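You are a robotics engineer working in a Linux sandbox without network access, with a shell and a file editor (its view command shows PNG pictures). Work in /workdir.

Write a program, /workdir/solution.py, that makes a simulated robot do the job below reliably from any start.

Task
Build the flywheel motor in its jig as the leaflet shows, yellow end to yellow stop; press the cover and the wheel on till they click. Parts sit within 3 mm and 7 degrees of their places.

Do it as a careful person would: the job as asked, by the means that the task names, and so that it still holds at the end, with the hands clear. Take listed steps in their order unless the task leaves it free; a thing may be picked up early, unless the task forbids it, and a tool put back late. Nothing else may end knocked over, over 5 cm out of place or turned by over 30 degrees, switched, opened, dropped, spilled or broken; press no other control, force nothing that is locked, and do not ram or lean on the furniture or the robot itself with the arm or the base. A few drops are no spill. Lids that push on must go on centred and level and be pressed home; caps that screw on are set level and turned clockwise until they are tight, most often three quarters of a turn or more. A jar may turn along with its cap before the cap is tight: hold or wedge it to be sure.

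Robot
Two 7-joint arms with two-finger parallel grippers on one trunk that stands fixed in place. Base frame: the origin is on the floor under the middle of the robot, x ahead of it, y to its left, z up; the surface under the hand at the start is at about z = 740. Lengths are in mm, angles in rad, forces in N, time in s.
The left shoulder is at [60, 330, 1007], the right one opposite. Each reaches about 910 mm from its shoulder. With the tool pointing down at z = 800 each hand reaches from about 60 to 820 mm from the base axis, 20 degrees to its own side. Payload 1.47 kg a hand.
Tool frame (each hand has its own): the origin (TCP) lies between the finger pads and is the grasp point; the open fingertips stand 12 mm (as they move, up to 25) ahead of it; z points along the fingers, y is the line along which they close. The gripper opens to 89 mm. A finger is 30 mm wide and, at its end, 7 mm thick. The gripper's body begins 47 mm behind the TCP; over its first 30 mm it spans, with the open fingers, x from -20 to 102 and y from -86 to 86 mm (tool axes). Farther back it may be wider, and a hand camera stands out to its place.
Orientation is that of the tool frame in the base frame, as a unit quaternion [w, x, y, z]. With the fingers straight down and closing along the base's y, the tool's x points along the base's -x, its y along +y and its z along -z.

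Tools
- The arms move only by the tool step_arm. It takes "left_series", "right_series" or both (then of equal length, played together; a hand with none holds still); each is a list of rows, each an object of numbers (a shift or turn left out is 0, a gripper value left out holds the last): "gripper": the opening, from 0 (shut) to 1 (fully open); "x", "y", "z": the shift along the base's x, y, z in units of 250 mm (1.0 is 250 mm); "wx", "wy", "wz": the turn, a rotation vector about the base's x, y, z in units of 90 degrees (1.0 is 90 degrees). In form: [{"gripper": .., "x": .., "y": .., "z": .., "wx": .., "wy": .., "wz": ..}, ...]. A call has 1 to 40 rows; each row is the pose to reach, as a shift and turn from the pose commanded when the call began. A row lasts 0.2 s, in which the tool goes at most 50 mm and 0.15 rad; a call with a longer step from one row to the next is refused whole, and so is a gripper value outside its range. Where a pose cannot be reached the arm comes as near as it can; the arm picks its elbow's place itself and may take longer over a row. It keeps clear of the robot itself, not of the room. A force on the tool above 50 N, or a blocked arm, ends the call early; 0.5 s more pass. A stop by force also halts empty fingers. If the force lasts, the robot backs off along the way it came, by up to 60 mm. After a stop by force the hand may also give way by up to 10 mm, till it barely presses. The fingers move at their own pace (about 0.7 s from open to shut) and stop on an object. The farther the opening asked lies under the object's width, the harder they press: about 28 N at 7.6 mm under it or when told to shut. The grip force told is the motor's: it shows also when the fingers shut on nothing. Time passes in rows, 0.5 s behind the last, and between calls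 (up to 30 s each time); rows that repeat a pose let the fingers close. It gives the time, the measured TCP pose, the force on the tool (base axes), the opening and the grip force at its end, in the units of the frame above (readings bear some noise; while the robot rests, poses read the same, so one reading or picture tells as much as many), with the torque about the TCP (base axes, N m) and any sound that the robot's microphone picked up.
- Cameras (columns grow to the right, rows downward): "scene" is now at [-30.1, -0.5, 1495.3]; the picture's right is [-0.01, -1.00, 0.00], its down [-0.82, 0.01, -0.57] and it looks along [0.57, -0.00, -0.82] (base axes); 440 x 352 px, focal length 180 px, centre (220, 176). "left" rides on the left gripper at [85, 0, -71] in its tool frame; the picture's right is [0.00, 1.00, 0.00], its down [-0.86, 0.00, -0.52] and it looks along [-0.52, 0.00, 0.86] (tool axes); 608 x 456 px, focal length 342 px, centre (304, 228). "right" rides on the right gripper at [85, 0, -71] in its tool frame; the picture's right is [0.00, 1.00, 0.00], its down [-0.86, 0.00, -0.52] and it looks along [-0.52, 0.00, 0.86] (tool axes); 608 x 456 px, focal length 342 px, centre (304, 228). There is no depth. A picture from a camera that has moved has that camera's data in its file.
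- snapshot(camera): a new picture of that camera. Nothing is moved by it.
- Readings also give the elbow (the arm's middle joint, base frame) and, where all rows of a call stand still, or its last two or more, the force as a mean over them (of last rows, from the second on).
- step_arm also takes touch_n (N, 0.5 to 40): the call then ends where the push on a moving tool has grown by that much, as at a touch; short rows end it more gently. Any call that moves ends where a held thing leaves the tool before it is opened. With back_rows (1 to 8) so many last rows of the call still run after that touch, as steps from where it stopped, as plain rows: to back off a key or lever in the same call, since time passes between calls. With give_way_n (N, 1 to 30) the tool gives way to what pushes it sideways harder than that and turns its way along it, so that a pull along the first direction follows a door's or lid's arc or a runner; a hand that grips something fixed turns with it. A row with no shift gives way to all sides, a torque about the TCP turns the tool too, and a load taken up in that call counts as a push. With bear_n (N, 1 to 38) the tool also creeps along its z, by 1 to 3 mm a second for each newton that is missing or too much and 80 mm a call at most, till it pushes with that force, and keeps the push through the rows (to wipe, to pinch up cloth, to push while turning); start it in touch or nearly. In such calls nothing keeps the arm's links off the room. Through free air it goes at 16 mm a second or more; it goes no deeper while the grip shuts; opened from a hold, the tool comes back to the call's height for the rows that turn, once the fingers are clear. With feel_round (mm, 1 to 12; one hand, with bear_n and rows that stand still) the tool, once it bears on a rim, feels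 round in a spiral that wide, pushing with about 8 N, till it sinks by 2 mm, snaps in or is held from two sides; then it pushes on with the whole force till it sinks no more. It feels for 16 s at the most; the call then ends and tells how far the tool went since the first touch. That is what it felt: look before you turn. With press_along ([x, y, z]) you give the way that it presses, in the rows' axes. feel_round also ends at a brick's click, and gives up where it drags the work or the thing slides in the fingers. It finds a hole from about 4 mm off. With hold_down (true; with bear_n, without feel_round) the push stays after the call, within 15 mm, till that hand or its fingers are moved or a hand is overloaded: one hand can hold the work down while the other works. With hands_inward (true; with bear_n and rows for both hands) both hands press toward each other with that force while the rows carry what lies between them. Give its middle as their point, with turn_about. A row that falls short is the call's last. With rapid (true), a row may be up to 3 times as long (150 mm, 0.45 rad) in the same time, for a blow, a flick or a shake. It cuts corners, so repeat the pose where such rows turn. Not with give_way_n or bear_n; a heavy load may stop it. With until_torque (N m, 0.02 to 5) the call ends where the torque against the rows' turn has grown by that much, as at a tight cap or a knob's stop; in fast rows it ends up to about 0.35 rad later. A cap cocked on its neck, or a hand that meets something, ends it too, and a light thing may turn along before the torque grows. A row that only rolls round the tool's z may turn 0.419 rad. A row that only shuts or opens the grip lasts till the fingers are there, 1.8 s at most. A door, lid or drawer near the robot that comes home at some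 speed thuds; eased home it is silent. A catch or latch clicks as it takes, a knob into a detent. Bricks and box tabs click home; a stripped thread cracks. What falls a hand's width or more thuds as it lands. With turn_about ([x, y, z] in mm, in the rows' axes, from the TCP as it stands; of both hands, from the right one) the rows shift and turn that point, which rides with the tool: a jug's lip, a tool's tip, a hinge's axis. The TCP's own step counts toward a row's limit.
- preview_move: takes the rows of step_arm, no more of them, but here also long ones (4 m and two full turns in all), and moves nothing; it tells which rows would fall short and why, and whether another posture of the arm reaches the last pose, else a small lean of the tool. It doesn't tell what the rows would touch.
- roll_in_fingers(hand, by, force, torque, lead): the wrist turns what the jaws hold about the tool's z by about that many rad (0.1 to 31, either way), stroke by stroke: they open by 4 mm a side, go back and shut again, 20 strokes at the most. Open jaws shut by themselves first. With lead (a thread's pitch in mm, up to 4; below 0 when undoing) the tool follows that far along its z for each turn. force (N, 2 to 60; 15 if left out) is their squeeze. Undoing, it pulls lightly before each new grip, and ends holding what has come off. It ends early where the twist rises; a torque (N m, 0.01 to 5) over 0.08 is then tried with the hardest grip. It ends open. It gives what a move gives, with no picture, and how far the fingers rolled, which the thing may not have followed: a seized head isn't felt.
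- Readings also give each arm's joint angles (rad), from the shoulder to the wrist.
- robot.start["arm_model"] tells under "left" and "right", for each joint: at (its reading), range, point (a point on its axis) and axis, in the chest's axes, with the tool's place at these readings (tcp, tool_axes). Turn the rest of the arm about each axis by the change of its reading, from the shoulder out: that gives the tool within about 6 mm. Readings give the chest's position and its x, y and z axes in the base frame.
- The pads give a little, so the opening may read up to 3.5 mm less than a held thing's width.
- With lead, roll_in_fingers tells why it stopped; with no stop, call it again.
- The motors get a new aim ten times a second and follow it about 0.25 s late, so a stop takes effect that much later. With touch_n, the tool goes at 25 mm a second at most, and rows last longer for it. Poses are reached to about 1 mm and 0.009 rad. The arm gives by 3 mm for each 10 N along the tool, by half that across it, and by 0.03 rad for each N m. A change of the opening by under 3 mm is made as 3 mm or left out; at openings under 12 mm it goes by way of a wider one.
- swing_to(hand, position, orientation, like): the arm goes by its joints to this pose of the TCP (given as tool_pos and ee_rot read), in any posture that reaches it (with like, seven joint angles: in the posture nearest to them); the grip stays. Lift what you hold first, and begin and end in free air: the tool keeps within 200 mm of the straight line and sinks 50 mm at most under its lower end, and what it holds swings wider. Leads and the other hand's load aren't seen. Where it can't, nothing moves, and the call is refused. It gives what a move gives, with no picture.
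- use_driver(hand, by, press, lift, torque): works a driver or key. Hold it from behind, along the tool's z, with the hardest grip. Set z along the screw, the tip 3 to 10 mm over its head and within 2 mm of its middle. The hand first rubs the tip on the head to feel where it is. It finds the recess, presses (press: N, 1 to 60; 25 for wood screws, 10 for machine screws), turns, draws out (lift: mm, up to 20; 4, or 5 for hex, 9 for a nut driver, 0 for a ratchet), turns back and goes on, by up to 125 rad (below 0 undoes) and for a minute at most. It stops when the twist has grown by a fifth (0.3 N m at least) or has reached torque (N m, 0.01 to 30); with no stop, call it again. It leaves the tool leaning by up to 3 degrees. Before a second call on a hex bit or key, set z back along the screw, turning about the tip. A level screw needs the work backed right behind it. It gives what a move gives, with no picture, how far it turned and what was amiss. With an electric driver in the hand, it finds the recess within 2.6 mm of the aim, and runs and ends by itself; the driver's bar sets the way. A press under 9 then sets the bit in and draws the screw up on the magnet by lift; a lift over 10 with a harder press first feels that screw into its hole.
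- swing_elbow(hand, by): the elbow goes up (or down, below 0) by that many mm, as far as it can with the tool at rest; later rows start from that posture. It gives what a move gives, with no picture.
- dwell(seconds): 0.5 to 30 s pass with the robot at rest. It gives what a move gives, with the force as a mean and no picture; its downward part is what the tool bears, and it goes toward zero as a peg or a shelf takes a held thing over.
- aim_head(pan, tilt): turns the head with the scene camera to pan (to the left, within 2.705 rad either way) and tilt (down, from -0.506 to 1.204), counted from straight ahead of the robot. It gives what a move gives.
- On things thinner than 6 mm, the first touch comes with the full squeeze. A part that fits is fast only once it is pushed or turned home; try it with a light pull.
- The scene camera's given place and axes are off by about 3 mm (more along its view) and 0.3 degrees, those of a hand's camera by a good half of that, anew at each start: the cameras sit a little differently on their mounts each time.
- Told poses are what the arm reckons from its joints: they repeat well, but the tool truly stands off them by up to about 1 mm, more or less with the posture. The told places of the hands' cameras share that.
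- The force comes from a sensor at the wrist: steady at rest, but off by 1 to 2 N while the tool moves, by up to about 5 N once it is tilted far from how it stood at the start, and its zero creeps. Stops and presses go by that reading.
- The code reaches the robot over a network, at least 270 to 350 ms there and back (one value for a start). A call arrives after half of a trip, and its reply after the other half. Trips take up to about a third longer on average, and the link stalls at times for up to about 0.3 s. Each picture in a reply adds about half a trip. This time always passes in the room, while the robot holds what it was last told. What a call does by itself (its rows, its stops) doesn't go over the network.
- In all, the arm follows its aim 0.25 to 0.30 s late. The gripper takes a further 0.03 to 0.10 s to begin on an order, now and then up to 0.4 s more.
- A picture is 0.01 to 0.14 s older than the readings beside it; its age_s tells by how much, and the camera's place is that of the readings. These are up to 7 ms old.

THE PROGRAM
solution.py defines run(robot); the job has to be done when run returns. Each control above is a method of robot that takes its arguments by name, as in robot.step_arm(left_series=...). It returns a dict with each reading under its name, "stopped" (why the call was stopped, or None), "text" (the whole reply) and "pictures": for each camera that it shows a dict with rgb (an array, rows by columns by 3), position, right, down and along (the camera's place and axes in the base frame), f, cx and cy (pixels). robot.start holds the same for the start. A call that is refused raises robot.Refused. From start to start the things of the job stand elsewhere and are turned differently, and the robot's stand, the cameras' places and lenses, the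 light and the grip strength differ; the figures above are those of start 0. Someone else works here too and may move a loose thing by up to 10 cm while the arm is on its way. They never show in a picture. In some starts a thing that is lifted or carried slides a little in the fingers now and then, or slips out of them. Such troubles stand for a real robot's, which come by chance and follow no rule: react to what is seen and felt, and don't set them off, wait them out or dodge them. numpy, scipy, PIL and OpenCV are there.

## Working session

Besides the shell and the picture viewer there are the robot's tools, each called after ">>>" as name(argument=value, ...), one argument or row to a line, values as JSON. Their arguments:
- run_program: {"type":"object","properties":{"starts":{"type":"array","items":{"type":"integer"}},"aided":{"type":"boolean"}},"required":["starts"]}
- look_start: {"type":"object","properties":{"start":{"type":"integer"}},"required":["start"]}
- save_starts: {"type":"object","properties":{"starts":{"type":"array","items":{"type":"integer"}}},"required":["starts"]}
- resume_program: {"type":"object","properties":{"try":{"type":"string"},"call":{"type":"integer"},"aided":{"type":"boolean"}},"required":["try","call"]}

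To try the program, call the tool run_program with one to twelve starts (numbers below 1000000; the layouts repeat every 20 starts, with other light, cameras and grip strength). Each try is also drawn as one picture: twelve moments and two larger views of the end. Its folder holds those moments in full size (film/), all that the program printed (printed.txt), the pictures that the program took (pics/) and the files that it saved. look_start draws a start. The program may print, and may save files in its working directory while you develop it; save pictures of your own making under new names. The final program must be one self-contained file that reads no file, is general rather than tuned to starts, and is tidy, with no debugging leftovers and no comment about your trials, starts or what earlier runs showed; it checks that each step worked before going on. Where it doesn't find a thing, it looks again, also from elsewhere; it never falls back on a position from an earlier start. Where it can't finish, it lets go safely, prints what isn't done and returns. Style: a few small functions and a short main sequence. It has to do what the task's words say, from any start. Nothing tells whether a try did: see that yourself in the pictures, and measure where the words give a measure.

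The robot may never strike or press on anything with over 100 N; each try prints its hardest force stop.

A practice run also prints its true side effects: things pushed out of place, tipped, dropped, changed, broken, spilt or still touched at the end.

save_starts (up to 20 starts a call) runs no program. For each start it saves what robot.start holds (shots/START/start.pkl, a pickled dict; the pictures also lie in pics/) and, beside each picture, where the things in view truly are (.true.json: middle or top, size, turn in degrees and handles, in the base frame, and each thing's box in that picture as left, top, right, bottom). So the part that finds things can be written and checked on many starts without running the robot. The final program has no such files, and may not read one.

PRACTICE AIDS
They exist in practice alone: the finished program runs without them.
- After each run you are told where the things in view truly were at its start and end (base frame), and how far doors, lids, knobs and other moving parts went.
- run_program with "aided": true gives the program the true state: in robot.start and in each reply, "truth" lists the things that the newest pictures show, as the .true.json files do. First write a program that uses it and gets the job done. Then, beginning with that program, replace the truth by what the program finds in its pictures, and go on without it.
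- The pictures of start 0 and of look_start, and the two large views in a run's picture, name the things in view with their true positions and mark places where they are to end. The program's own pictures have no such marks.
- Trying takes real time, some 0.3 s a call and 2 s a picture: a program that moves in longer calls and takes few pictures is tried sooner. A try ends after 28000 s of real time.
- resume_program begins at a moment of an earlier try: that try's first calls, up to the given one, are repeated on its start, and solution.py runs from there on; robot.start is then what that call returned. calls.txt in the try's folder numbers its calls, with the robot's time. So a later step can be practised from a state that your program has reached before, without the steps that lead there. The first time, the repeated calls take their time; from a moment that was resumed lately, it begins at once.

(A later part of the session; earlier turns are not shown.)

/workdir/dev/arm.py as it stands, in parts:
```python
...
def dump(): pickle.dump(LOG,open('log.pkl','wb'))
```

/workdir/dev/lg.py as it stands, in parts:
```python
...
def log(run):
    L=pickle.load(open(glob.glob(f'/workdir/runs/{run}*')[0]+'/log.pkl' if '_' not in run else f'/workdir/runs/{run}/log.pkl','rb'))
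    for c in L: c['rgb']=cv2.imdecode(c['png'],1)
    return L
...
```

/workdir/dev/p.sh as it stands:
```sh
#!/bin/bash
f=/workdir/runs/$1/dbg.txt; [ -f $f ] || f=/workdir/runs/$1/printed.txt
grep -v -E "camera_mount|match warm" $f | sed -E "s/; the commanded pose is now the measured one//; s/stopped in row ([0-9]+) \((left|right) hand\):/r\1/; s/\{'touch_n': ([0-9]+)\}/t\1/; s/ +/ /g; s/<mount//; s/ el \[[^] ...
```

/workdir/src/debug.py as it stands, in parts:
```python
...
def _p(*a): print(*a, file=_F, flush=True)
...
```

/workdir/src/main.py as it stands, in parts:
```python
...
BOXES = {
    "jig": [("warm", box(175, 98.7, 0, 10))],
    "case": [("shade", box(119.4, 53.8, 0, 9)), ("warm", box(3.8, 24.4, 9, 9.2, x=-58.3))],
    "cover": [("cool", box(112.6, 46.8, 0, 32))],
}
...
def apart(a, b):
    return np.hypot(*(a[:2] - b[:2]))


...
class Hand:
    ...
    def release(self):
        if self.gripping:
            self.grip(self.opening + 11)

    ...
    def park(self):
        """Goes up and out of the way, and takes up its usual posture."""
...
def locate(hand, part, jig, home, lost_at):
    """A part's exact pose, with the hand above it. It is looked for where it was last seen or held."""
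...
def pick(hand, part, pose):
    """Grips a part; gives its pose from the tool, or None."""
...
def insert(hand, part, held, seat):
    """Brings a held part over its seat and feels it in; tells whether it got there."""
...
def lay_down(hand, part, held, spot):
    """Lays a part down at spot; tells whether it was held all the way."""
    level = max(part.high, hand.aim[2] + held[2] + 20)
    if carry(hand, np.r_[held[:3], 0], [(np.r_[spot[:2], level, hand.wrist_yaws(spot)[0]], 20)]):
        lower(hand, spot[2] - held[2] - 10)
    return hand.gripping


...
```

```bash
cd /workdir; cat > dev/shift.py <<'E'

# practice: put the case / cover somewhere awkward first
_mount1, _search1 = mount, search
_FAKE = []
def search(hand, part, jig, near, flat):
    if _FAKE:
        return _FAKE.pop()
    return _search1(hand, part, jig, near, flat)
def mount(hand, part, jig, home):
    if part.kind in BOXES:
        pose = locate(hand, part, jig, home, None)
        if pose[0] < 480 and pose[1] < 110:
            held = pick(hand, part, pose)
            spot = pose + [-20, -92, 0, 0]
            lay_down(hand, part, held, spot); hand.release(); hand.park()
            fake = int(hand.reply['time_s'] * 10) % 2
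            _p('SHIFTED', part.name, spot, 'fake' if fake else 'from home')
            if fake: _FAKE.append(pose)
    return _mount1(hand, part, jig, home)
E
cat src/main.py src/debug.py dev/shift.py > solution.py
```

```text
(no output)
```

>>> run_program(
  starts=[260,280,300,250,270,290,249,228],
  aided=true,
)

```text
start 260: the program ran to its end; ended at 596 s after 284 calls; force stops 0; side effects: none; picture: runs/032_start260/film.png
truly, at the start (base frame, mm): motor case middle [421.0, -2.0, 755.0], turned -55.0 degrees; flywheel middle [491.0, -183.0, 751.0], turned -59.0 degrees; double gear middle [525.0, -233.0, 750.0], turned -19.0 degrees; double gear middle [435.0, -220.0, 750.0], turned 21.0 degrees; drive gear middle [553.0, -286.0, 757.0], turned 61.0 degrees; collar middle [462.0, -268.0, 750.0], turned -59.0 degrees; motor cover middle [534.0, 201.0, 756.0], turned 123.0 degrees; road wheel middle [494.0, -317.0, 751.0], turned -59.0 degrees; gear tray middle [495.0, -251.0, 748.0], turned -59.0 degrees
truly, at the end (base frame, mm): motor case middle [551.0, 10.0, 765.0], turned -90.0 degrees; drive gear middle [550.0, -25.0, 784.0], turned 60.0 degrees; motor cover middle [551.0, 10.0, 769.0], turned -90.0 degrees; road wheel middle [550.0, -25.0, 794.0], turned -59.0 degrees; gear tray middle [495.0, -251.0, 748.0], turned -58.0 degrees

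start 280: the program ran to its end; ended at 985 s after 420 calls; force stops 0; side effects: none; picture: runs/032_start280/film.png
truly, at the start (base frame, mm): motor case middle [421.0, -2.0, 755.0], turned -55.0 degrees; flywheel middle [491.0, -183.0, 751.0], turned -59.0 degrees; double gear middle [525.0, -233.0, 750.0], turned -19.0 degrees; double gear middle [435.0, -220.0, 750.0], turned 21.0 degrees; drive gear middle [553.0, -286.0, 757.0], turned 61.0 degrees; collar middle [462.0, -268.0, 750.0], turned -59.0 degrees; motor cover middle [534.0, 201.0, 756.0], turned 123.0 degrees; road wheel middle [494.0, -317.0, 751.0], turned -59.0 degrees; gear tray middle [495.0, -251.0, 748.0], turned -59.0 degrees
truly, at the end (base frame, mm): motor case middle [404.0, -96.0, 755.0], turned -56.0 degrees; flywheel middle [491.0, -183.0, 751.0], turned -59.0 degrees; double gear middle [525.0, -233.0, 750.0], turned -19.0 degrees; double gear middle [435.0, -220.0, 750.0], turned 21.0 degrees; drive gear middle [553.0, -286.0, 757.0], turned 61.0 degrees; collar middle [462.0, -268.0, 750.0], turned -59.0 degrees; motor cover middle [534.0, 201.0, 756.0], turned 123.0 degrees; road wheel middle [494.0, -317.0, 751.0], turned -59.0 degrees; gear tray middle [495.0, -251.0, 748.0], turned -59.0 degrees
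Stopped: the case did not go on. Not mounted: case, flywheel, first gear, second gear, drive gear, collar, cover, wheel

start 300: the program ran to its end; ended at 601 s after 289 calls; force stops 0; side effects: none; picture: runs/032_start300/film.png
truly, at the start (base frame, mm): motor case middle [421.0, -2.0, 755.0], turned -55.0 degrees; flywheel middle [491.0, -183.0, 751.0], turned -59.0 degrees; double gear middle [525.0, -233.0, 750.0], turned -19.0 degrees; double gear middle [435.0, -220.0, 750.0], turned 21.0 degrees; drive gear middle [553.0, -286.0, 757.0], turned 61.0 degrees; collar middle [462.0, -268.0, 750.0], turned -59.0 degrees; motor cover middle [534.0, 201.0, 756.0], turned 123.0 degrees; road wheel middle [494.0, -317.0, 751.0], turned -59.0 degrees; gear tray middle [495.0, -251.0, 748.0], turned -59.0 degrees
truly, at the end (base frame, mm): motor case middle [550.0, 10.0, 765.0], turned -90.0 degrees; flywheel middle [551.0, 43.0, 761.0], turned -63.0 degrees; double gear middle [525.0, -233.0, 750.0], turned -19.0 degrees; double gear middle [478.0, -212.0, 750.0], turned 23.0 degrees; drive gear middle [553.0, -286.0, 757.0], turned 61.0 degrees; collar middle [462.0, -268.0, 750.0], turned -59.0 degrees; motor cover middle [534.0, 201.0, 756.0], turned 123.0 degrees; road wheel middle [494.0, -317.0, 751.0], turned -59.0 degrees; gear tray middle [495.0, -251.0, 748.0], turned -59.0 degrees
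Stopped: the first gear cannot be made out. Not mounted: first gear, second gear, drive gear, collar, cover, wheel

start 250: the program ran to its end; ended at 612 s after 284 calls; force stops 0; side effects: none; picture: runs/032_start250/film.png
truly, at the start (base frame, mm): motor case middle [563.0, 328.0, 755.0], turned 109.0 degrees; flywheel middle [607.0, -217.0, 751.0], turned -105.0 degrees; double gear middle [593.0, -275.0, 750.0], turned -65.0 degrees; double gear middle [541.0, -201.0, 750.0], turned -25.0 degrees; drive gear middle [574.0, -332.0, 757.0], turned 15.0 degrees; collar middle [525.0, -254.0, 750.0], turned -105.0 degrees; motor cover middle [429.0, 1.0, 756.0], turned 64.0 degrees; road wheel middle [510.0, -311.0, 751.0], turned -105.0 degrees; gear tray middle [559.0, -266.0, 748.0], turned -105.0 degrees
truly, at the end (base frame, mm): motor case middle [551.0, 10.0, 765.0], turned -90.0 degrees; flywheel middle [551.0, 44.0, 761.0], turned -108.0 degrees; double gear middle [549.0, -1.0, 772.0], turned -25.0 degrees; drive gear middle [551.0, -24.0, 784.0], turned 14.0 degrees; collar middle [550.0, 44.0, 775.0], turned -106.0 degrees; motor cover middle [551.0, 10.0, 769.0], turned -90.0 degrees; road wheel middle [551.0, -24.0, 794.0], turned -104.0 degrees

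start 270: the program ran to its end; ended at 636 s after 307 calls; force stops 0; side effects: none; picture: runs/032_start270/film.png
truly, at the start (base frame, mm): motor case middle [563.0, 328.0, 755.0], turned 109.0 degrees; flywheel middle [607.0, -217.0, 751.0], turned -105.0 degrees; double gear middle [593.0, -275.0, 750.0], turned -65.0 degrees; double gear middle [541.0, -201.0, 750.0], turned -25.0 degrees; drive gear middle [574.0, -332.0, 757.0], turned 15.0 degrees; collar middle [525.0, -254.0, 750.0], turned -105.0 degrees; motor cover middle [429.0, 1.0, 756.0], turned 64.0 degrees; road wheel middle [510.0, -311.0, 751.0], turned -105.0 degrees; gear tray middle [559.0, -266.0, 748.0], turned -105.0 degrees; leaflet middle [827.0, 118.0, 873.0], turned -89.0 degrees
truly, at the end (base frame, mm): motor case middle [551.0, 10.0, 765.0], turned -90.0 degrees; flywheel middle [551.0, 44.0, 761.0], turned -109.0 degrees; double gear middle [554.0, 21.0, 767.0], turned -66.0 degrees; double gear middle [549.0, -1.0, 772.0], turned -25.0 degrees; drive gear middle [551.0, -24.0, 784.0], turned 14.0 degrees; motor cover middle [551.0, 10.0, 769.0], turned -90.0 degrees; road wheel middle [551.0, -24.0, 794.0], turned -105.0 degrees

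start 290: the program ran to its end; ended at 626 s after 293 calls; force stops 0; side effects: none; picture: runs/032_start290/film.png
truly, at the start (base frame, mm): motor case middle [563.0, 328.0, 755.0], turned 109.0 degrees; flywheel middle [607.0, -217.0, 751.0], turned -105.0 degrees; double gear middle [593.0, -275.0, 750.0], turned -65.0 degrees; double gear middle [541.0, -201.0, 750.0], turned -25.0 degrees; drive gear middle [574.0, -332.0, 757.0], turned 15.0 degrees; collar middle [525.0, -254.0, 750.0], turned -105.0 degrees; motor cover middle [429.0, 1.0, 756.0], turned 64.0 degrees; road wheel middle [510.0, -311.0, 751.0], turned -105.0 degrees; gear tray middle [559.0, -266.0, 748.0], turned -105.0 degrees; blue cub middle [519.0, -650.0, 762.0], turned -90.0 degrees
truly, at the end (base frame, mm): motor case middle [550.0, 10.0, 765.0], turned -90.0 degrees; flywheel middle [550.0, 44.0, 761.0], turned -107.0 degrees; double gear middle [553.0, 21.0, 767.0], turned -66.0 degrees; double gear middle [549.0, -2.0, 772.0], turned -25.0 degrees; drive gear middle [551.0, -24.0, 784.0], turned 14.0 degrees; motor cover middle [550.0, 10.0, 769.0], turned -90.0 degrees; road wheel middle [551.0, -24.0, 794.0], turned -106.0 degrees

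start 249: the program ran to its end; ended at 607 s after 279 calls; force stops 0; side effects: none; picture: runs/032_start249/film.png
truly, at the start (base frame, mm): motor case middle [598.0, 153.0, 755.0], turned 41.0 degrees; flywheel middle [525.0, -254.0, 751.0], turned -106.0 degrees; double gear middle [510.0, -312.0, 750.0], turned -66.0 degrees; double gear middle [459.0, -237.0, 750.0], turned -26.0 degrees; drive gear middle [490.0, -369.0, 757.0], turned 14.0 degrees; collar middle [442.0, -289.0, 750.0], turned -106.0 degrees; motor cover middle [427.0, 35.0, 756.0], turned 77.0 degrees; road wheel middle [427.0, -346.0, 751.0], turned -106.0 degrees; gear tray middle [476.0, -302.0, 748.0], turned -106.0 degrees
truly, at the end (base frame, mm): motor case middle [550.0, -90.0, 765.0], turned -90.0 degrees; flywheel middle [551.0, -56.0, 761.0], turned -109.0 degrees; double gear middle [553.0, -79.0, 767.0], turned -67.0 degrees; double gear middle [549.0, -101.0, 772.0], turned -26.0 degrees; collar middle [550.0, -56.0, 775.0], turned -107.0 degrees; motor cover middle [550.0, -90.0, 769.0], turned -90.0 degrees; road wheel middle [551.0, -124.0, 794.0], turned -106.0 degrees; gear tray middle [476.0, -302.0, 748.0], turned -106.0 degrees

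start 228: the program ran to its end; ended at 603 s after 281 calls; force stops 0; side effects: none; picture: runs/032_start228/film.png
truly, at the start (base frame, mm): motor case middle [567.0, 331.0, 755.0], turned 102.0 degrees; flywheel middle [572.0, -117.0, 751.0], turned -69.0 degrees; double gear middle [596.0, -172.0, 750.0], turned -29.0 degrees; double gear middle [510.0, -144.0, 750.0], turned 11.0 degrees; drive gear middle [615.0, -230.0, 757.0], turned 51.0 degrees; collar middle [529.0, -195.0, 750.0], turned -69.0 degrees; motor cover middle [464.0, 40.0, 756.0], turned 164.0 degrees; road wheel middle [551.0, -250.0, 751.0], turned -69.0 degrees; gear tray middle [563.0, -185.0, 748.0], turned -69.0 degrees
truly, at the end (base frame, mm): motor case middle [600.0, 60.0, 765.0], turned -90.0 degrees; flywheel middle [600.0, 94.0, 761.0], turned -69.0 degrees; double gear middle [603.0, 71.0, 767.0], turned -28.0 degrees; drive gear middle [601.0, 26.0, 784.0], turned 51.0 degrees; collar middle [600.0, 94.0, 775.0], turned -69.0 degrees; motor cover middle [600.0, 60.0, 769.0], turned -90.0 degrees; road wheel middle [601.0, 26.0, 794.0], turned -69.0 degrees
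```

```bash
cd /workdir; grep -h SHIFTED runs/032_*/dbg.txt; dev/p.sh 032_start280 q | sed -n '/SHIFTED/,$p' | grep -v -E "travel<search|park" | cut -c1-210 | head -70
```

```text
SHIFTED cover [444.17 -51.71 740.   164.34] fake
SHIFTED cover [406.43 -57.69 740.    77.33] fake
SHIFTED cover [408.92 -91.08 740.    63.67] fake
SHIFTED case [401.36 -94.44 740.   305.23] fake
SHIFTED cover [409.35 -90.49 740.    63.72] from home
SHIFTED case [401.41 -94.54 740.   305.29] fake
SHIFTED cover [408.88 -90.57 740.    63.64] from home
SHIFTED case [401.54 -93.86 740.   305.29] from home
SHIFTED case [401.41 -94.54 740. 305.29] fake
 74 l case:travel<survey to [549.8 -2.4 850. ] yaw 90.1 err [0.2 0.2 0.5] F [0.1, 0.4, 0.4] op 88.8/0 q 0.7,0.5,-0.1,1.7,0.0,0.9,-1.0 
 look 7 case:survey<mount TRUE [402 -94 755] foot 740 yaw -55 tilt 0
 fit_boxes jig [550.23 9.33 740. 270.05] 0.96
 77 l case:travel<inspect<locate to [421.4 -2.5 850. ] yaw 75.3 err [-0.2 0.4 -0.6] F [-0.1, -0.1, 0.2] op 88.8/0 q 0.7,0.2,0.0,2.1,-0.0,0.8,-1.1 
 78 l case:travel<inspect<locate to [421.4 -2.5 810. ] yaw 75.3 err [ 0.2 0.4 -0.1] F [0.1, 0.1, 0.5] op 88.8/0 q 0.7,0.3,0.0,2.2,-0.0,0.7,-1.1 
 look 8 case:inspect<locate TRUE [402 -94 755] foot 740 yaw -55 tilt 0
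 82 l case:inspect<locate to [421.5 -2.4 810. ] yaw 125.3 err [0.3 0.3 0.1] F [0.0, -0.1, 0.3] op 88.8/0 q 0.8,0.3,-0.1,2.2,0.0,0.7,-0.2 
 look 9 case:inspect<locate TRUE [402 -94 755] foot 740 yaw -55 tilt 0
 measure case None
 look 10 case:search<search<locate TRUE [402 -94 755] foot 740 yaw -55 tilt 0
 look 11 case:search<search<locate TRUE [402 -94 755] foot 740 yaw -55 tilt 0
 95 PARK left [ 419.7 300.2 1180.4] 45.0 [ 0.5 -0.3 -0.3 1.7 -0.1 1.7 -2.2] None
 search case [400.95 -90.63 740. 125. ]
 99 l case:travel<inspect<locate to [401. -90.6 850. ] yaw 75.0 err [ 0.3 0.1 -1. ] F [0.1, 0.1, 0.1] op 88.8/0 q 0.8,0.4,0.1,1.9,-0.1,0.9,-0.9 
 100 l case:travel<inspect<locate to [401. -90.6 810. ] yaw 75.0 err [ 0.1 -0.1 -0.5] F [0.6, -0.2, 0.4] op 88.8/0 q 0.8,0.4,0.1,1.9,-0.1,0.8,-0.9 
 look 12 case:inspect<locate TRUE [402 -94 755] foot 740 yaw -55 tilt 0
 104 l case:inspect<locate to [401. -90.7 809.8] yaw 125.0 err [-0.1 -0.5 0. ] F [0.5, -0.1, 0.0] op 88.8/0 q 0.9,0.4,-0.0,1.9,0.0,0.8,-0.1 
 look 13 case:inspect<locate TRUE [402 -94 755] foot 740 yaw -55 tilt 0
 fit_boxes case [ 409.53 -105.41 740. 125.39] 0.45
 right_way_round case [ 409.53 -105.41 740. 305.39]
 fit_boxes case [ 409.16 -104.89 740. 305.35] 0.48
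 measure case [ 409.16 -104.89 740. 305.35]
 106 l case:straddle<pick to [ 409.2 -104.9 809.8] yaw 125.4 err [-0.4 -0.1 -0.1] F [0.3, -0.3, 0.6] op 68.0/0 q 0.9,0.5,-0.0,1.9,0.0,0.8,-0.1 
 110 l case:level<straddle<pick to [ 409.2 -104.9 763.8] yaw 125.4 err [ 0.3 0.3 -0.4] F [0.3, 0.0, 0.3] op 68.0/0 q 0.9,0.6,-0.0,1.9,0.0,0.7,-0.1 t5 
 112 l case:grip<pick to [ 409.2 -104.9 763.8] yaw 125.4 err [ 0.3 0.3 -0.2] F [0.2, -0.2, 0.4] op 54.1/28 q 0.9,0.6,-0.0,1.9,0.0,0.7,-0.1 
 pick case [ -0.04 0. -23.4 180. ]
 114 l case:level<carry<insert to [ 409.2 -104.9 803.4] yaw 125.4 err [ 0. -0.2 -0.2] F [-0.1, 0.0, -0.4] op 54.1/27 q 0.9,0.5,-0.0,1.9,0.0,0.8,-0.1 
 117 l case:carry<insert to [ 448.3 -104.5 803.4] yaw 90.0 err [ 0.6 -0.2 -0.6] F [0.1, -0.1, -0.2] op 54.1/28 q 0.8,0.6,0.1,1.7,-0.1,0.8,-0.7 
 119 l case:carry<insert to [448.2 9.3 803.4] yaw 90.0 err [-0. -0.2 -0.4] F [0.4, -0.4, -0.2] op 54.1/28 q 0.6,0.4,0.1,2.1,-0.0,0.7,-0.8 
 123 l case:carry<insert to [550.2 9.4 803.4] yaw 90.0 err [0.2 0. 0.2] F [0.2, 0.0, -0.2] op 54.1/28 q 0.6,0.6,0.0,1.7,-0.0,0.8,-1.0 
 128 l case:level<lower<insert to [550.2 9.4 768.4] yaw 90.0 err [ 0.2 -0.3 10.5] F [0.3, -0.2, 0.6] op 54.1/27 q 0.6,0.6,0.0,1.7,-0.0,0.8,-1.0 t4 STOP r20 touch 
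 145 FEEL at [548.8 8.2 778.7] [2.0, -0.5, 3.9] 54.1 ['the left tool went since the first touch: [-2.2, -0.7, -0.1]']
 146 l case:level<caught<insert to [548.8 8.2 780.7] yaw 89.4 err [-0.6 0.3 -1.2] F [1.0, -0.2, 2.9] op 54.1/28 q 0.5,0.6,0.1,1.7,-0.0,0.8,-1.0 
 151 l case:caught<insert to [541.8 8.3 780.7] yaw 89.4 err [-1.1 -0.1 -1.1] F [0.8, -0.1, 3.0] op 54.1/28 q 0.5,0.6,0.1,1.8,-0.0,0.8,-1.0 {'touch_n': 3.5} 
 152 l case:caught<insert to [548.8 8.2 780.7] yaw 89.4 err [-2.2 -0.3 -1.1] F [-0.9, -0.4, 3.2] op 54.1/28 q 0.5,0.6,0.1,1.7,-0.0,0.8,-1.0 
 156 l case:caught<insert to [555.8 8.1 780.7] yaw 89.4 err [-3.9 -0.2 -1.9] F [-0.2, 0.0, 0.9] op 54.1/28 q 0.5,0.6,0.1,1.7,-0.0,0.8,-1.0 {'touch_n': 3.5} STOP r16 touch 
 158 l case:caught<insert to [548.8 8.2 780.7] yaw 89.4 err [ 0.2 -0.6 -1.6] F [0.0, -0.2, 0.4] op 54.1/28 q 0.5,0.6,0.1,1.7,-0.0,0.8,-1.0 
 caught False
 insert case False
 160 l case:level<carry<lay_down to [548.8 8.2 803.4] yaw 89.4 err [-0.1 -1. -2. ] F [0.0, -0.3, -0.2] op 54.1/28 q 0.5,0.6,0.1,1.7,-0.0,0.8,-1.0 
 163 l case:carry<lay_down to [ 409.1 -104.9 803.4] yaw 125.4 err [ 0.4 -0.6 -1.5] F [0.1, -0.4, 0.0] op 54.1/28 q 0.9,0.5,0.0,1.9,-0.0,0.8,-0.1 
 169 l case:level<lower<lay_down to [ 409.1 -104.9 748.4] yaw 125.4 err [ 1. -1.2 15.2] F [0.5, 0.0, 0.6] op 54.1/28 q 0.9,0.6,0.0,1.9,-0.0,0.7,-0.1 t4 STOP r29 touch 
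 lay_down case True
 171 l case:grip<release to [ 409.1 -104.9 763.6] yaw 125.4 err [ 0.3 -0.3 0. ] F [0.1, -0.2, 0.3] op 64.7/0 q 0.9,0.6,0.0,1.9,-0.0,0.7,-0.1 
 look 14 case:search<search<locate TRUE [403 -95 755] foot 740 yaw -55 tilt 0
 look 15 case:search<search<locate TRUE [403 -95 755] foot 740 yaw -55 tilt 0
 look 16 case:search<search<locate TRUE [403 -95 755] foot 740 yaw -55 tilt 0
 look 17 case:search<search<locate TRUE [403 -95 755] foot 740 yaw -55 tilt 0
 look 18 case:search<search<locate TRUE [403 -95 755] foot 740 yaw -55 tilt 0
 look 19 case:search<search<locate TRUE [403 -95 755] foot 740 yaw -55 tilt 0
 look 20 case:search<search<locate TRUE [403 -95 755] foot 740 yaw -55 tilt 0
 look 21 case:search<search<locate TRUE [403 -95 755] foot 740 yaw -55 tilt 0
 look 22 case:search<search<locate TRUE [403 -95 755] foot 740 yaw -55 tilt 0
 look 23 case:search<search<locate TRUE [403 -95 755] foot 740 yaw -55 tilt 0
 208 PARK left [ 420.4 300. 1180.2] 45.1 [ 0.5 -0.3 -0.3 1.7 -0.1 1.7 -2.2] None
 search case [405.5 -98.86 740. 125. ]
 212 l case:travel<inspect<locate to [405.5 -98.9 850. ] yaw 75.0 err [-0.7 0.2 -0.8] F [0.0, -0.1, 0.1] op 88.8/0 q 0.7,0.4,0.2,1.9,-0.1,0.9,-0.9 
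 214 l case:travel<inspect<locate to [405.5 -98.9 810. ] yaw 75.0 err [-1.1 0.1 -0.6] F [0.0, 0.3, 0.4] op 88.8/0 q 0.8,0.5,0.2,1.9,-0.1,0.8,-0.9 
 look 24 case:inspect<locate TRUE [403 -95 755] foot 740 yaw -55 tilt 0
 217 l case:inspect<locate to [405.1 -98.8 809.8] yaw 125.0 err [ 0.4 -0.1 0.3] F [-0.1, 0.0, 0.2] op 88.8/0 q 0.9,0.5,-0.0,1.9,0.0,0.8,-0.1 
 look 25 case:inspect<locate TRUE [403 -95 755] foot 740 yaw -55 tilt 0
 measure case None
 look 26 case:search<search<locate TRUE [403 -95 755] foot 740 yaw -55 tilt 0
 look 27 case:search<search<locate TRUE [403 -95 755] foot 740 yaw -55 tilt 0
 230 PARK left [ 419.6 299.7 1179.9] 45.1 [ 0.5 -0.3 -0.3 1.7 -0.1 1.7 -2.2] None
 search case [406.05 -99.95 740. 125. ]
 234 l case:travel<inspect<locate to [ 406. -100. 850.] yaw 75.0 err [0.3 0.3 0.5] F [0.0, -0.3, 0.1] op 88.8/0 q 0.8,0.4,0.1,1.9,-0.1,0.9,-0.9 
 236 l case:travel<inspect<locate to [ 406. -100. 810.] yaw 75.0 err [ 0.4 0.3 -0.1] F [0.1, 0.0, 0.3] op 88.8/0 q 0.8,0.5,0.1,1.9,-0.1,0.8,-0.9 
 look 28 case:inspect<locate TRUE [403 -95 755] foot 740 yaw -55 tilt 0
```

```bash
cd /workdir; dev/p.sh 032_start300 | grep -E "first gear" | grep -v -E "travel<search|park|travel<insp|level<" | cut -c1-160 | head -90
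```

```text
 521 r first gear:travel<survey<mou to [549.9 21.8 850. ] yaw -90.0 err [ 0.2 -0.4 -0.2] F [0.7, -0.4, -0.1] op 88.8/0 
 522 r first gear:travel<survey<mou to [549.9 21.8 850. ] yaw -90.0 err [ 0.2 -0.3 -0.2] F [0.7, -0.4, 0.0] op 88.8/0 
 look 64 first gear:survey<mount TRUE [ 525 -233 750] foot 744 yaw -19 tilt 0
 look 65 first gear:search<search<locate TRUE [ 525 -233 750] foot 744 yaw -19 tilt 0
 look 66 first gear:search<search<locate TRUE [ 435 -220 750] foot 744 yaw 21 tilt 0
 search first gear [ 433.82 -220.2 744. -90. ]
 look 67 first gear:inspect<locate TRUE [ 478 -212 750] foot 744 yaw 23 tilt 0
 542 r first gear:inspect<locate<mo to [ 434. -220.2 813.7] yaw -90.0 err [ 0.3 0.2 -0.5] F [0.3, -0.3, -0.2] op 88.8/0 
 look 68 first gear:inspect<locate TRUE [ 478 -212 750] foot 744 yaw 23 tilt 0
 measure first gear [ 478.12 -212.7 743.13 -90. ]
 look 69 first gear:inspect<locate TRUE [ 478 -212 750] foot 744 yaw 23 tilt 0
 552 r first gear:inspect<locate<mo to [ 478.5 -212.8 813.1] yaw -90.0 err [ 0.3 0.6 -0.2] F [0.4, -0.3, 0.0] op 88.8/0 
 look 70 first gear:inspect<locate TRUE [ 478 -212 750] foot 744 yaw 23 tilt 0
 measure first gear [ 524.26 -233.54 743.83 -90. ]
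 look 71 first gear:inspect<locate TRUE [ 525 -233 750] foot 744 yaw -19 tilt 0
 560 r first gear:inspect<locate<mo to [ 524.2 -233.6 813.7] yaw -45.0 err [ 0.2 -0.1 0.7] F [0.4, -0.2, -0.2] op 88.8/0 
 look 72 first gear:inspect<locate TRUE [ 525 -233 750] foot 744 yaw -19 tilt 0
 measure first gear [ 477.79 -212.59 743.43 -90. ]
 look 73 first gear:inspect<locate TRUE [ 478 -212 750] foot 744 yaw 23 tilt 0
 570 r first gear:inspect<locate<mo to [ 478. -212.6 813.5] yaw -45.0 err [0.1 0.5 0.4] F [0.5, -0.3, -0.1] op 88.8/0 
 look 74 first gear:inspect<locate TRUE [ 478 -212 750] foot 744 yaw 23 tilt 0
 measure first gear [ 524.52 -233.75 743.54 -90. ]
 look 75 first gear:inspect<locate TRUE [ 525 -233 750] foot 744 yaw -19 tilt 0
 581 r first gear:inspect<locate<mo to [ 524.4 -233.7 813.5] yaw -180.0 err [-0. 0.5 0.5] F [0.3, -0.1, -0.1] op 88.8/0 
 look 76 first gear:inspect<locate TRUE [ 525 -233 750] foot 744 yaw -19 tilt 0
 measure first gear [ 477.39 -211.97 743.42 -90. ]
 look 77 first gear:inspect<locate TRUE [ 478 -212 750] foot 744 yaw 23 tilt 0
 591 r first gear:inspect<locate<mo to [ 477.6 -212. 813.2] yaw -180.0 err [-0.3 0.2 0.1] F [0.2, -0.1, 0.0] op 88.8/0 
 look 78 first gear:inspect<locate TRUE [ 478 -212 750] foot 744 yaw 23 tilt 0
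 measure first gear [ 524.48 -233.71 743.58 -90. ]
```

```bash
cd /workdir; cat dev/lg.py; python3 dev/lg.py 032_start280 12 13 24 25
```

```text
import sys; sys.path.insert(0,'/workdir/src')
from lib import *
import main as S, glob
np.set_printoptions(precision=2,suppress=True,linewidth=200)
def log(run):
    L=pickle.load(open(glob.glob(f'/workdir/runs/{run}*')[0]+'/log.pkl' if '_' not in run else f'/workdir/runs/{run}/log.pkl','rb'))
    for c in L: c['rgb']=cv2.imdecode(c['png'],1)
    return L
def view(c): return S.View(c,c['place'],c['axes'],c['table'])
def label(c,i,g=0.7):
    im=gamma(c['rgb'],g).copy(); cv2.putText(im,f"{i} {c['tag'][:34]}",(5,20),0,0.7,(255,0,0),2); return im
if __name__=='__main__':
    L=log(sys.argv[1]); idx=[int(a) for a in sys.argv[2:]] or range(len(L))
    if len(idx)>9: save(cv2.resize(montage([label(L[i],i) for i in idx],6),None,fx=0.5,fy=0.5,interpolation=cv2.INTER_AREA),'a')
    else: save(cv2.resize(montage([label(L[i],i) for i in idx],3),None,fx=0.75,fy=0.75,interpolation=cv2.INTER_AREA),'a')
```

View /workdir/view/a.png

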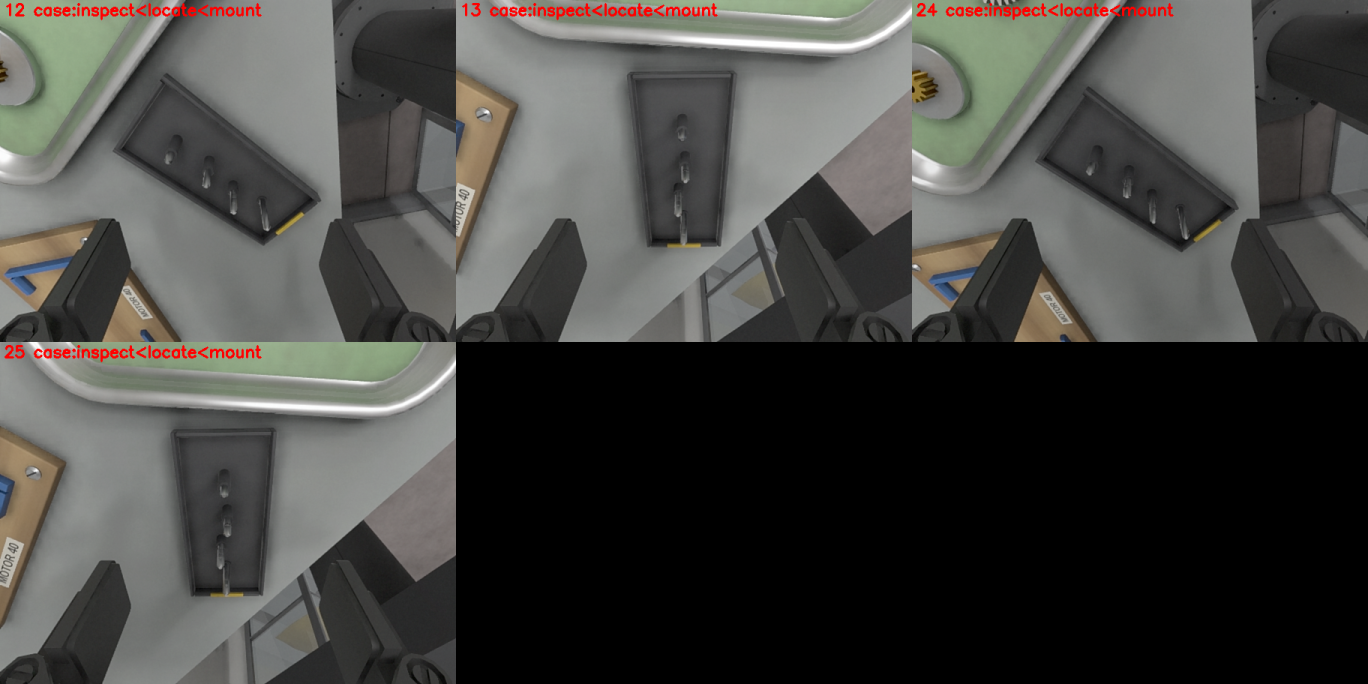

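```bash
cd /workdir; cat dev/t41.py; sed -n '/^def measure/,/^class Hand/p' src/main.py; ls runs/*/log.pkl | wc -l; du -sh runs; df -h /workdir | tail -1
```

```text
import sys; sys.path.insert(0,'/workdir/src')
from lg import *
NAME={'case': 'motor case', 'cover': 'motor cover', 'first gear': 'double gear', 'second gear': 'double gear', 'wheel': 'road wheel'}
P={p.name:p for p in S.PARTS}
import re,collections
res=collections.defaultdict(list)
for d in sorted(glob.glob('/workdir/runs/'+sys.argv[1]+'_*')):
    r=d.split('/')[-1]; L=log(r); seen=set()
    m=re.search(r'fit_boxes jig \[([^]]*)\]',open(d+'/dbg.txt').read()); jig=np.array(m[1].split(),float); jig[3]=-90
    for a in range(len(L)-1):
        name,fn=L[a]['tag'].split(':'); fn=fn.split('<')[0]
        if fn not in('inspect','search') or (name,fn) in seen: continue
        seen.add((name,fn)); part=P[name]; views=[view(L[a]),view(L[a+1])]
        for v in views:
            v.hide(S.FINGER_PIXELS); v.hide([608,0]+S.FINGER_PIXELS*[-1,1])
            if fn=='search': v.hide(v.project(S.placed(jig,S.box(120,54,10,50))))
        T=[t for t in L[a]['truth'] if t['name']==NAME.get(part.name,part.name) and t['foot_top_z'][0]<746]
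        if not T: continue
        t=min(T,key=lambda t:S.apart(np.array(t['centre']),L[a]['tool']))
        c=np.array(t['centre'])
        if fn=='inspect' and S.apart(c,L[a]['tool'])>30: continue
        pose,score=S.sight(views,part,c,10,[part.rest])
        res[part.kind,fn].append((score,r[-3:]))
for k,v in sorted(res.items()): v=sorted(v); print(k,len(v),' '.join('%.2f(%s)'%x for x in v[:5]),'med %.2f'%v[len(v)//2][0])
def measure(views, part, near, flat):
    """A part's exact pose, or None if it is not near. Unless flat, it may lie askew on anything."""
    pose, score = sight(views, part, near, 70, [part.rest] if flat else TABLE + np.arange(0, 52, 5))
    if score < 0.45:
        return None
    if part.kind not in BOXES:
        return triangulate(views, MARKS[part.kind], triangulate(views, MARKS[part.kind], pose))
    pose = fit_boxes(views, part.kind, pose, flat)[0]
    if flat:
        pose = right_way_round(views, part.kind, pose)
    return None if pose is None else fit_boxes(views, part.kind, pose, flat)[0]


# ---------------------------------------------------------------- moving

class Hand:
140
6.6G	runs
/dev/vda        252G  8.2G   73G  11% /
```

```bash
cd /workdir; cat > dev/t50.py <<'E'
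# collect the close views of flat-lying case/cover with truth
import sys; sys.path.insert(0,'/workdir/src')
from lg import *
NAME={'case': 'motor case', 'cover': 'motor cover'}
out=[]
for d in sorted(glob.glob('/workdir/runs/0[23]*_*')):
    r=d.split('/')[-1]
    try: L=log(r)
    except Exception as e: continue
    a=0
    while a<len(L)-1:
        name,fn=L[a]['tag'].split(':'); fn=fn.split('<')[0]
        if fn=='inspect' and name in NAME and L[a+1]['tag']==L[a]['tag']:
            T=[t for t in L[a+1]['truth'] or [] if t['name']==NAME[name]]
            if T and T[0]['foot_top_z'][0]<741.5 and T[0]['tilt']<2 and S.apart(np.array(T[0]['centre']),L[a]['tool'])<110 and L[a]['tool'][2]<820:
                cs=[{k:v for k,v in c.items() if k not in('rgb','truth')} for c in L[a:a+2]]
                out.append((r,a,name,T[0],cs))
            a+=1
        a+=1
pickle.dump(out,open('/workdir/dev/boxviews.pkl','wb')); print(len(out))
E
cd dev; time python3 t50.py
```

```text
333
real	0m51.591s
user	0m47.433s
sys	0m3.148s
```

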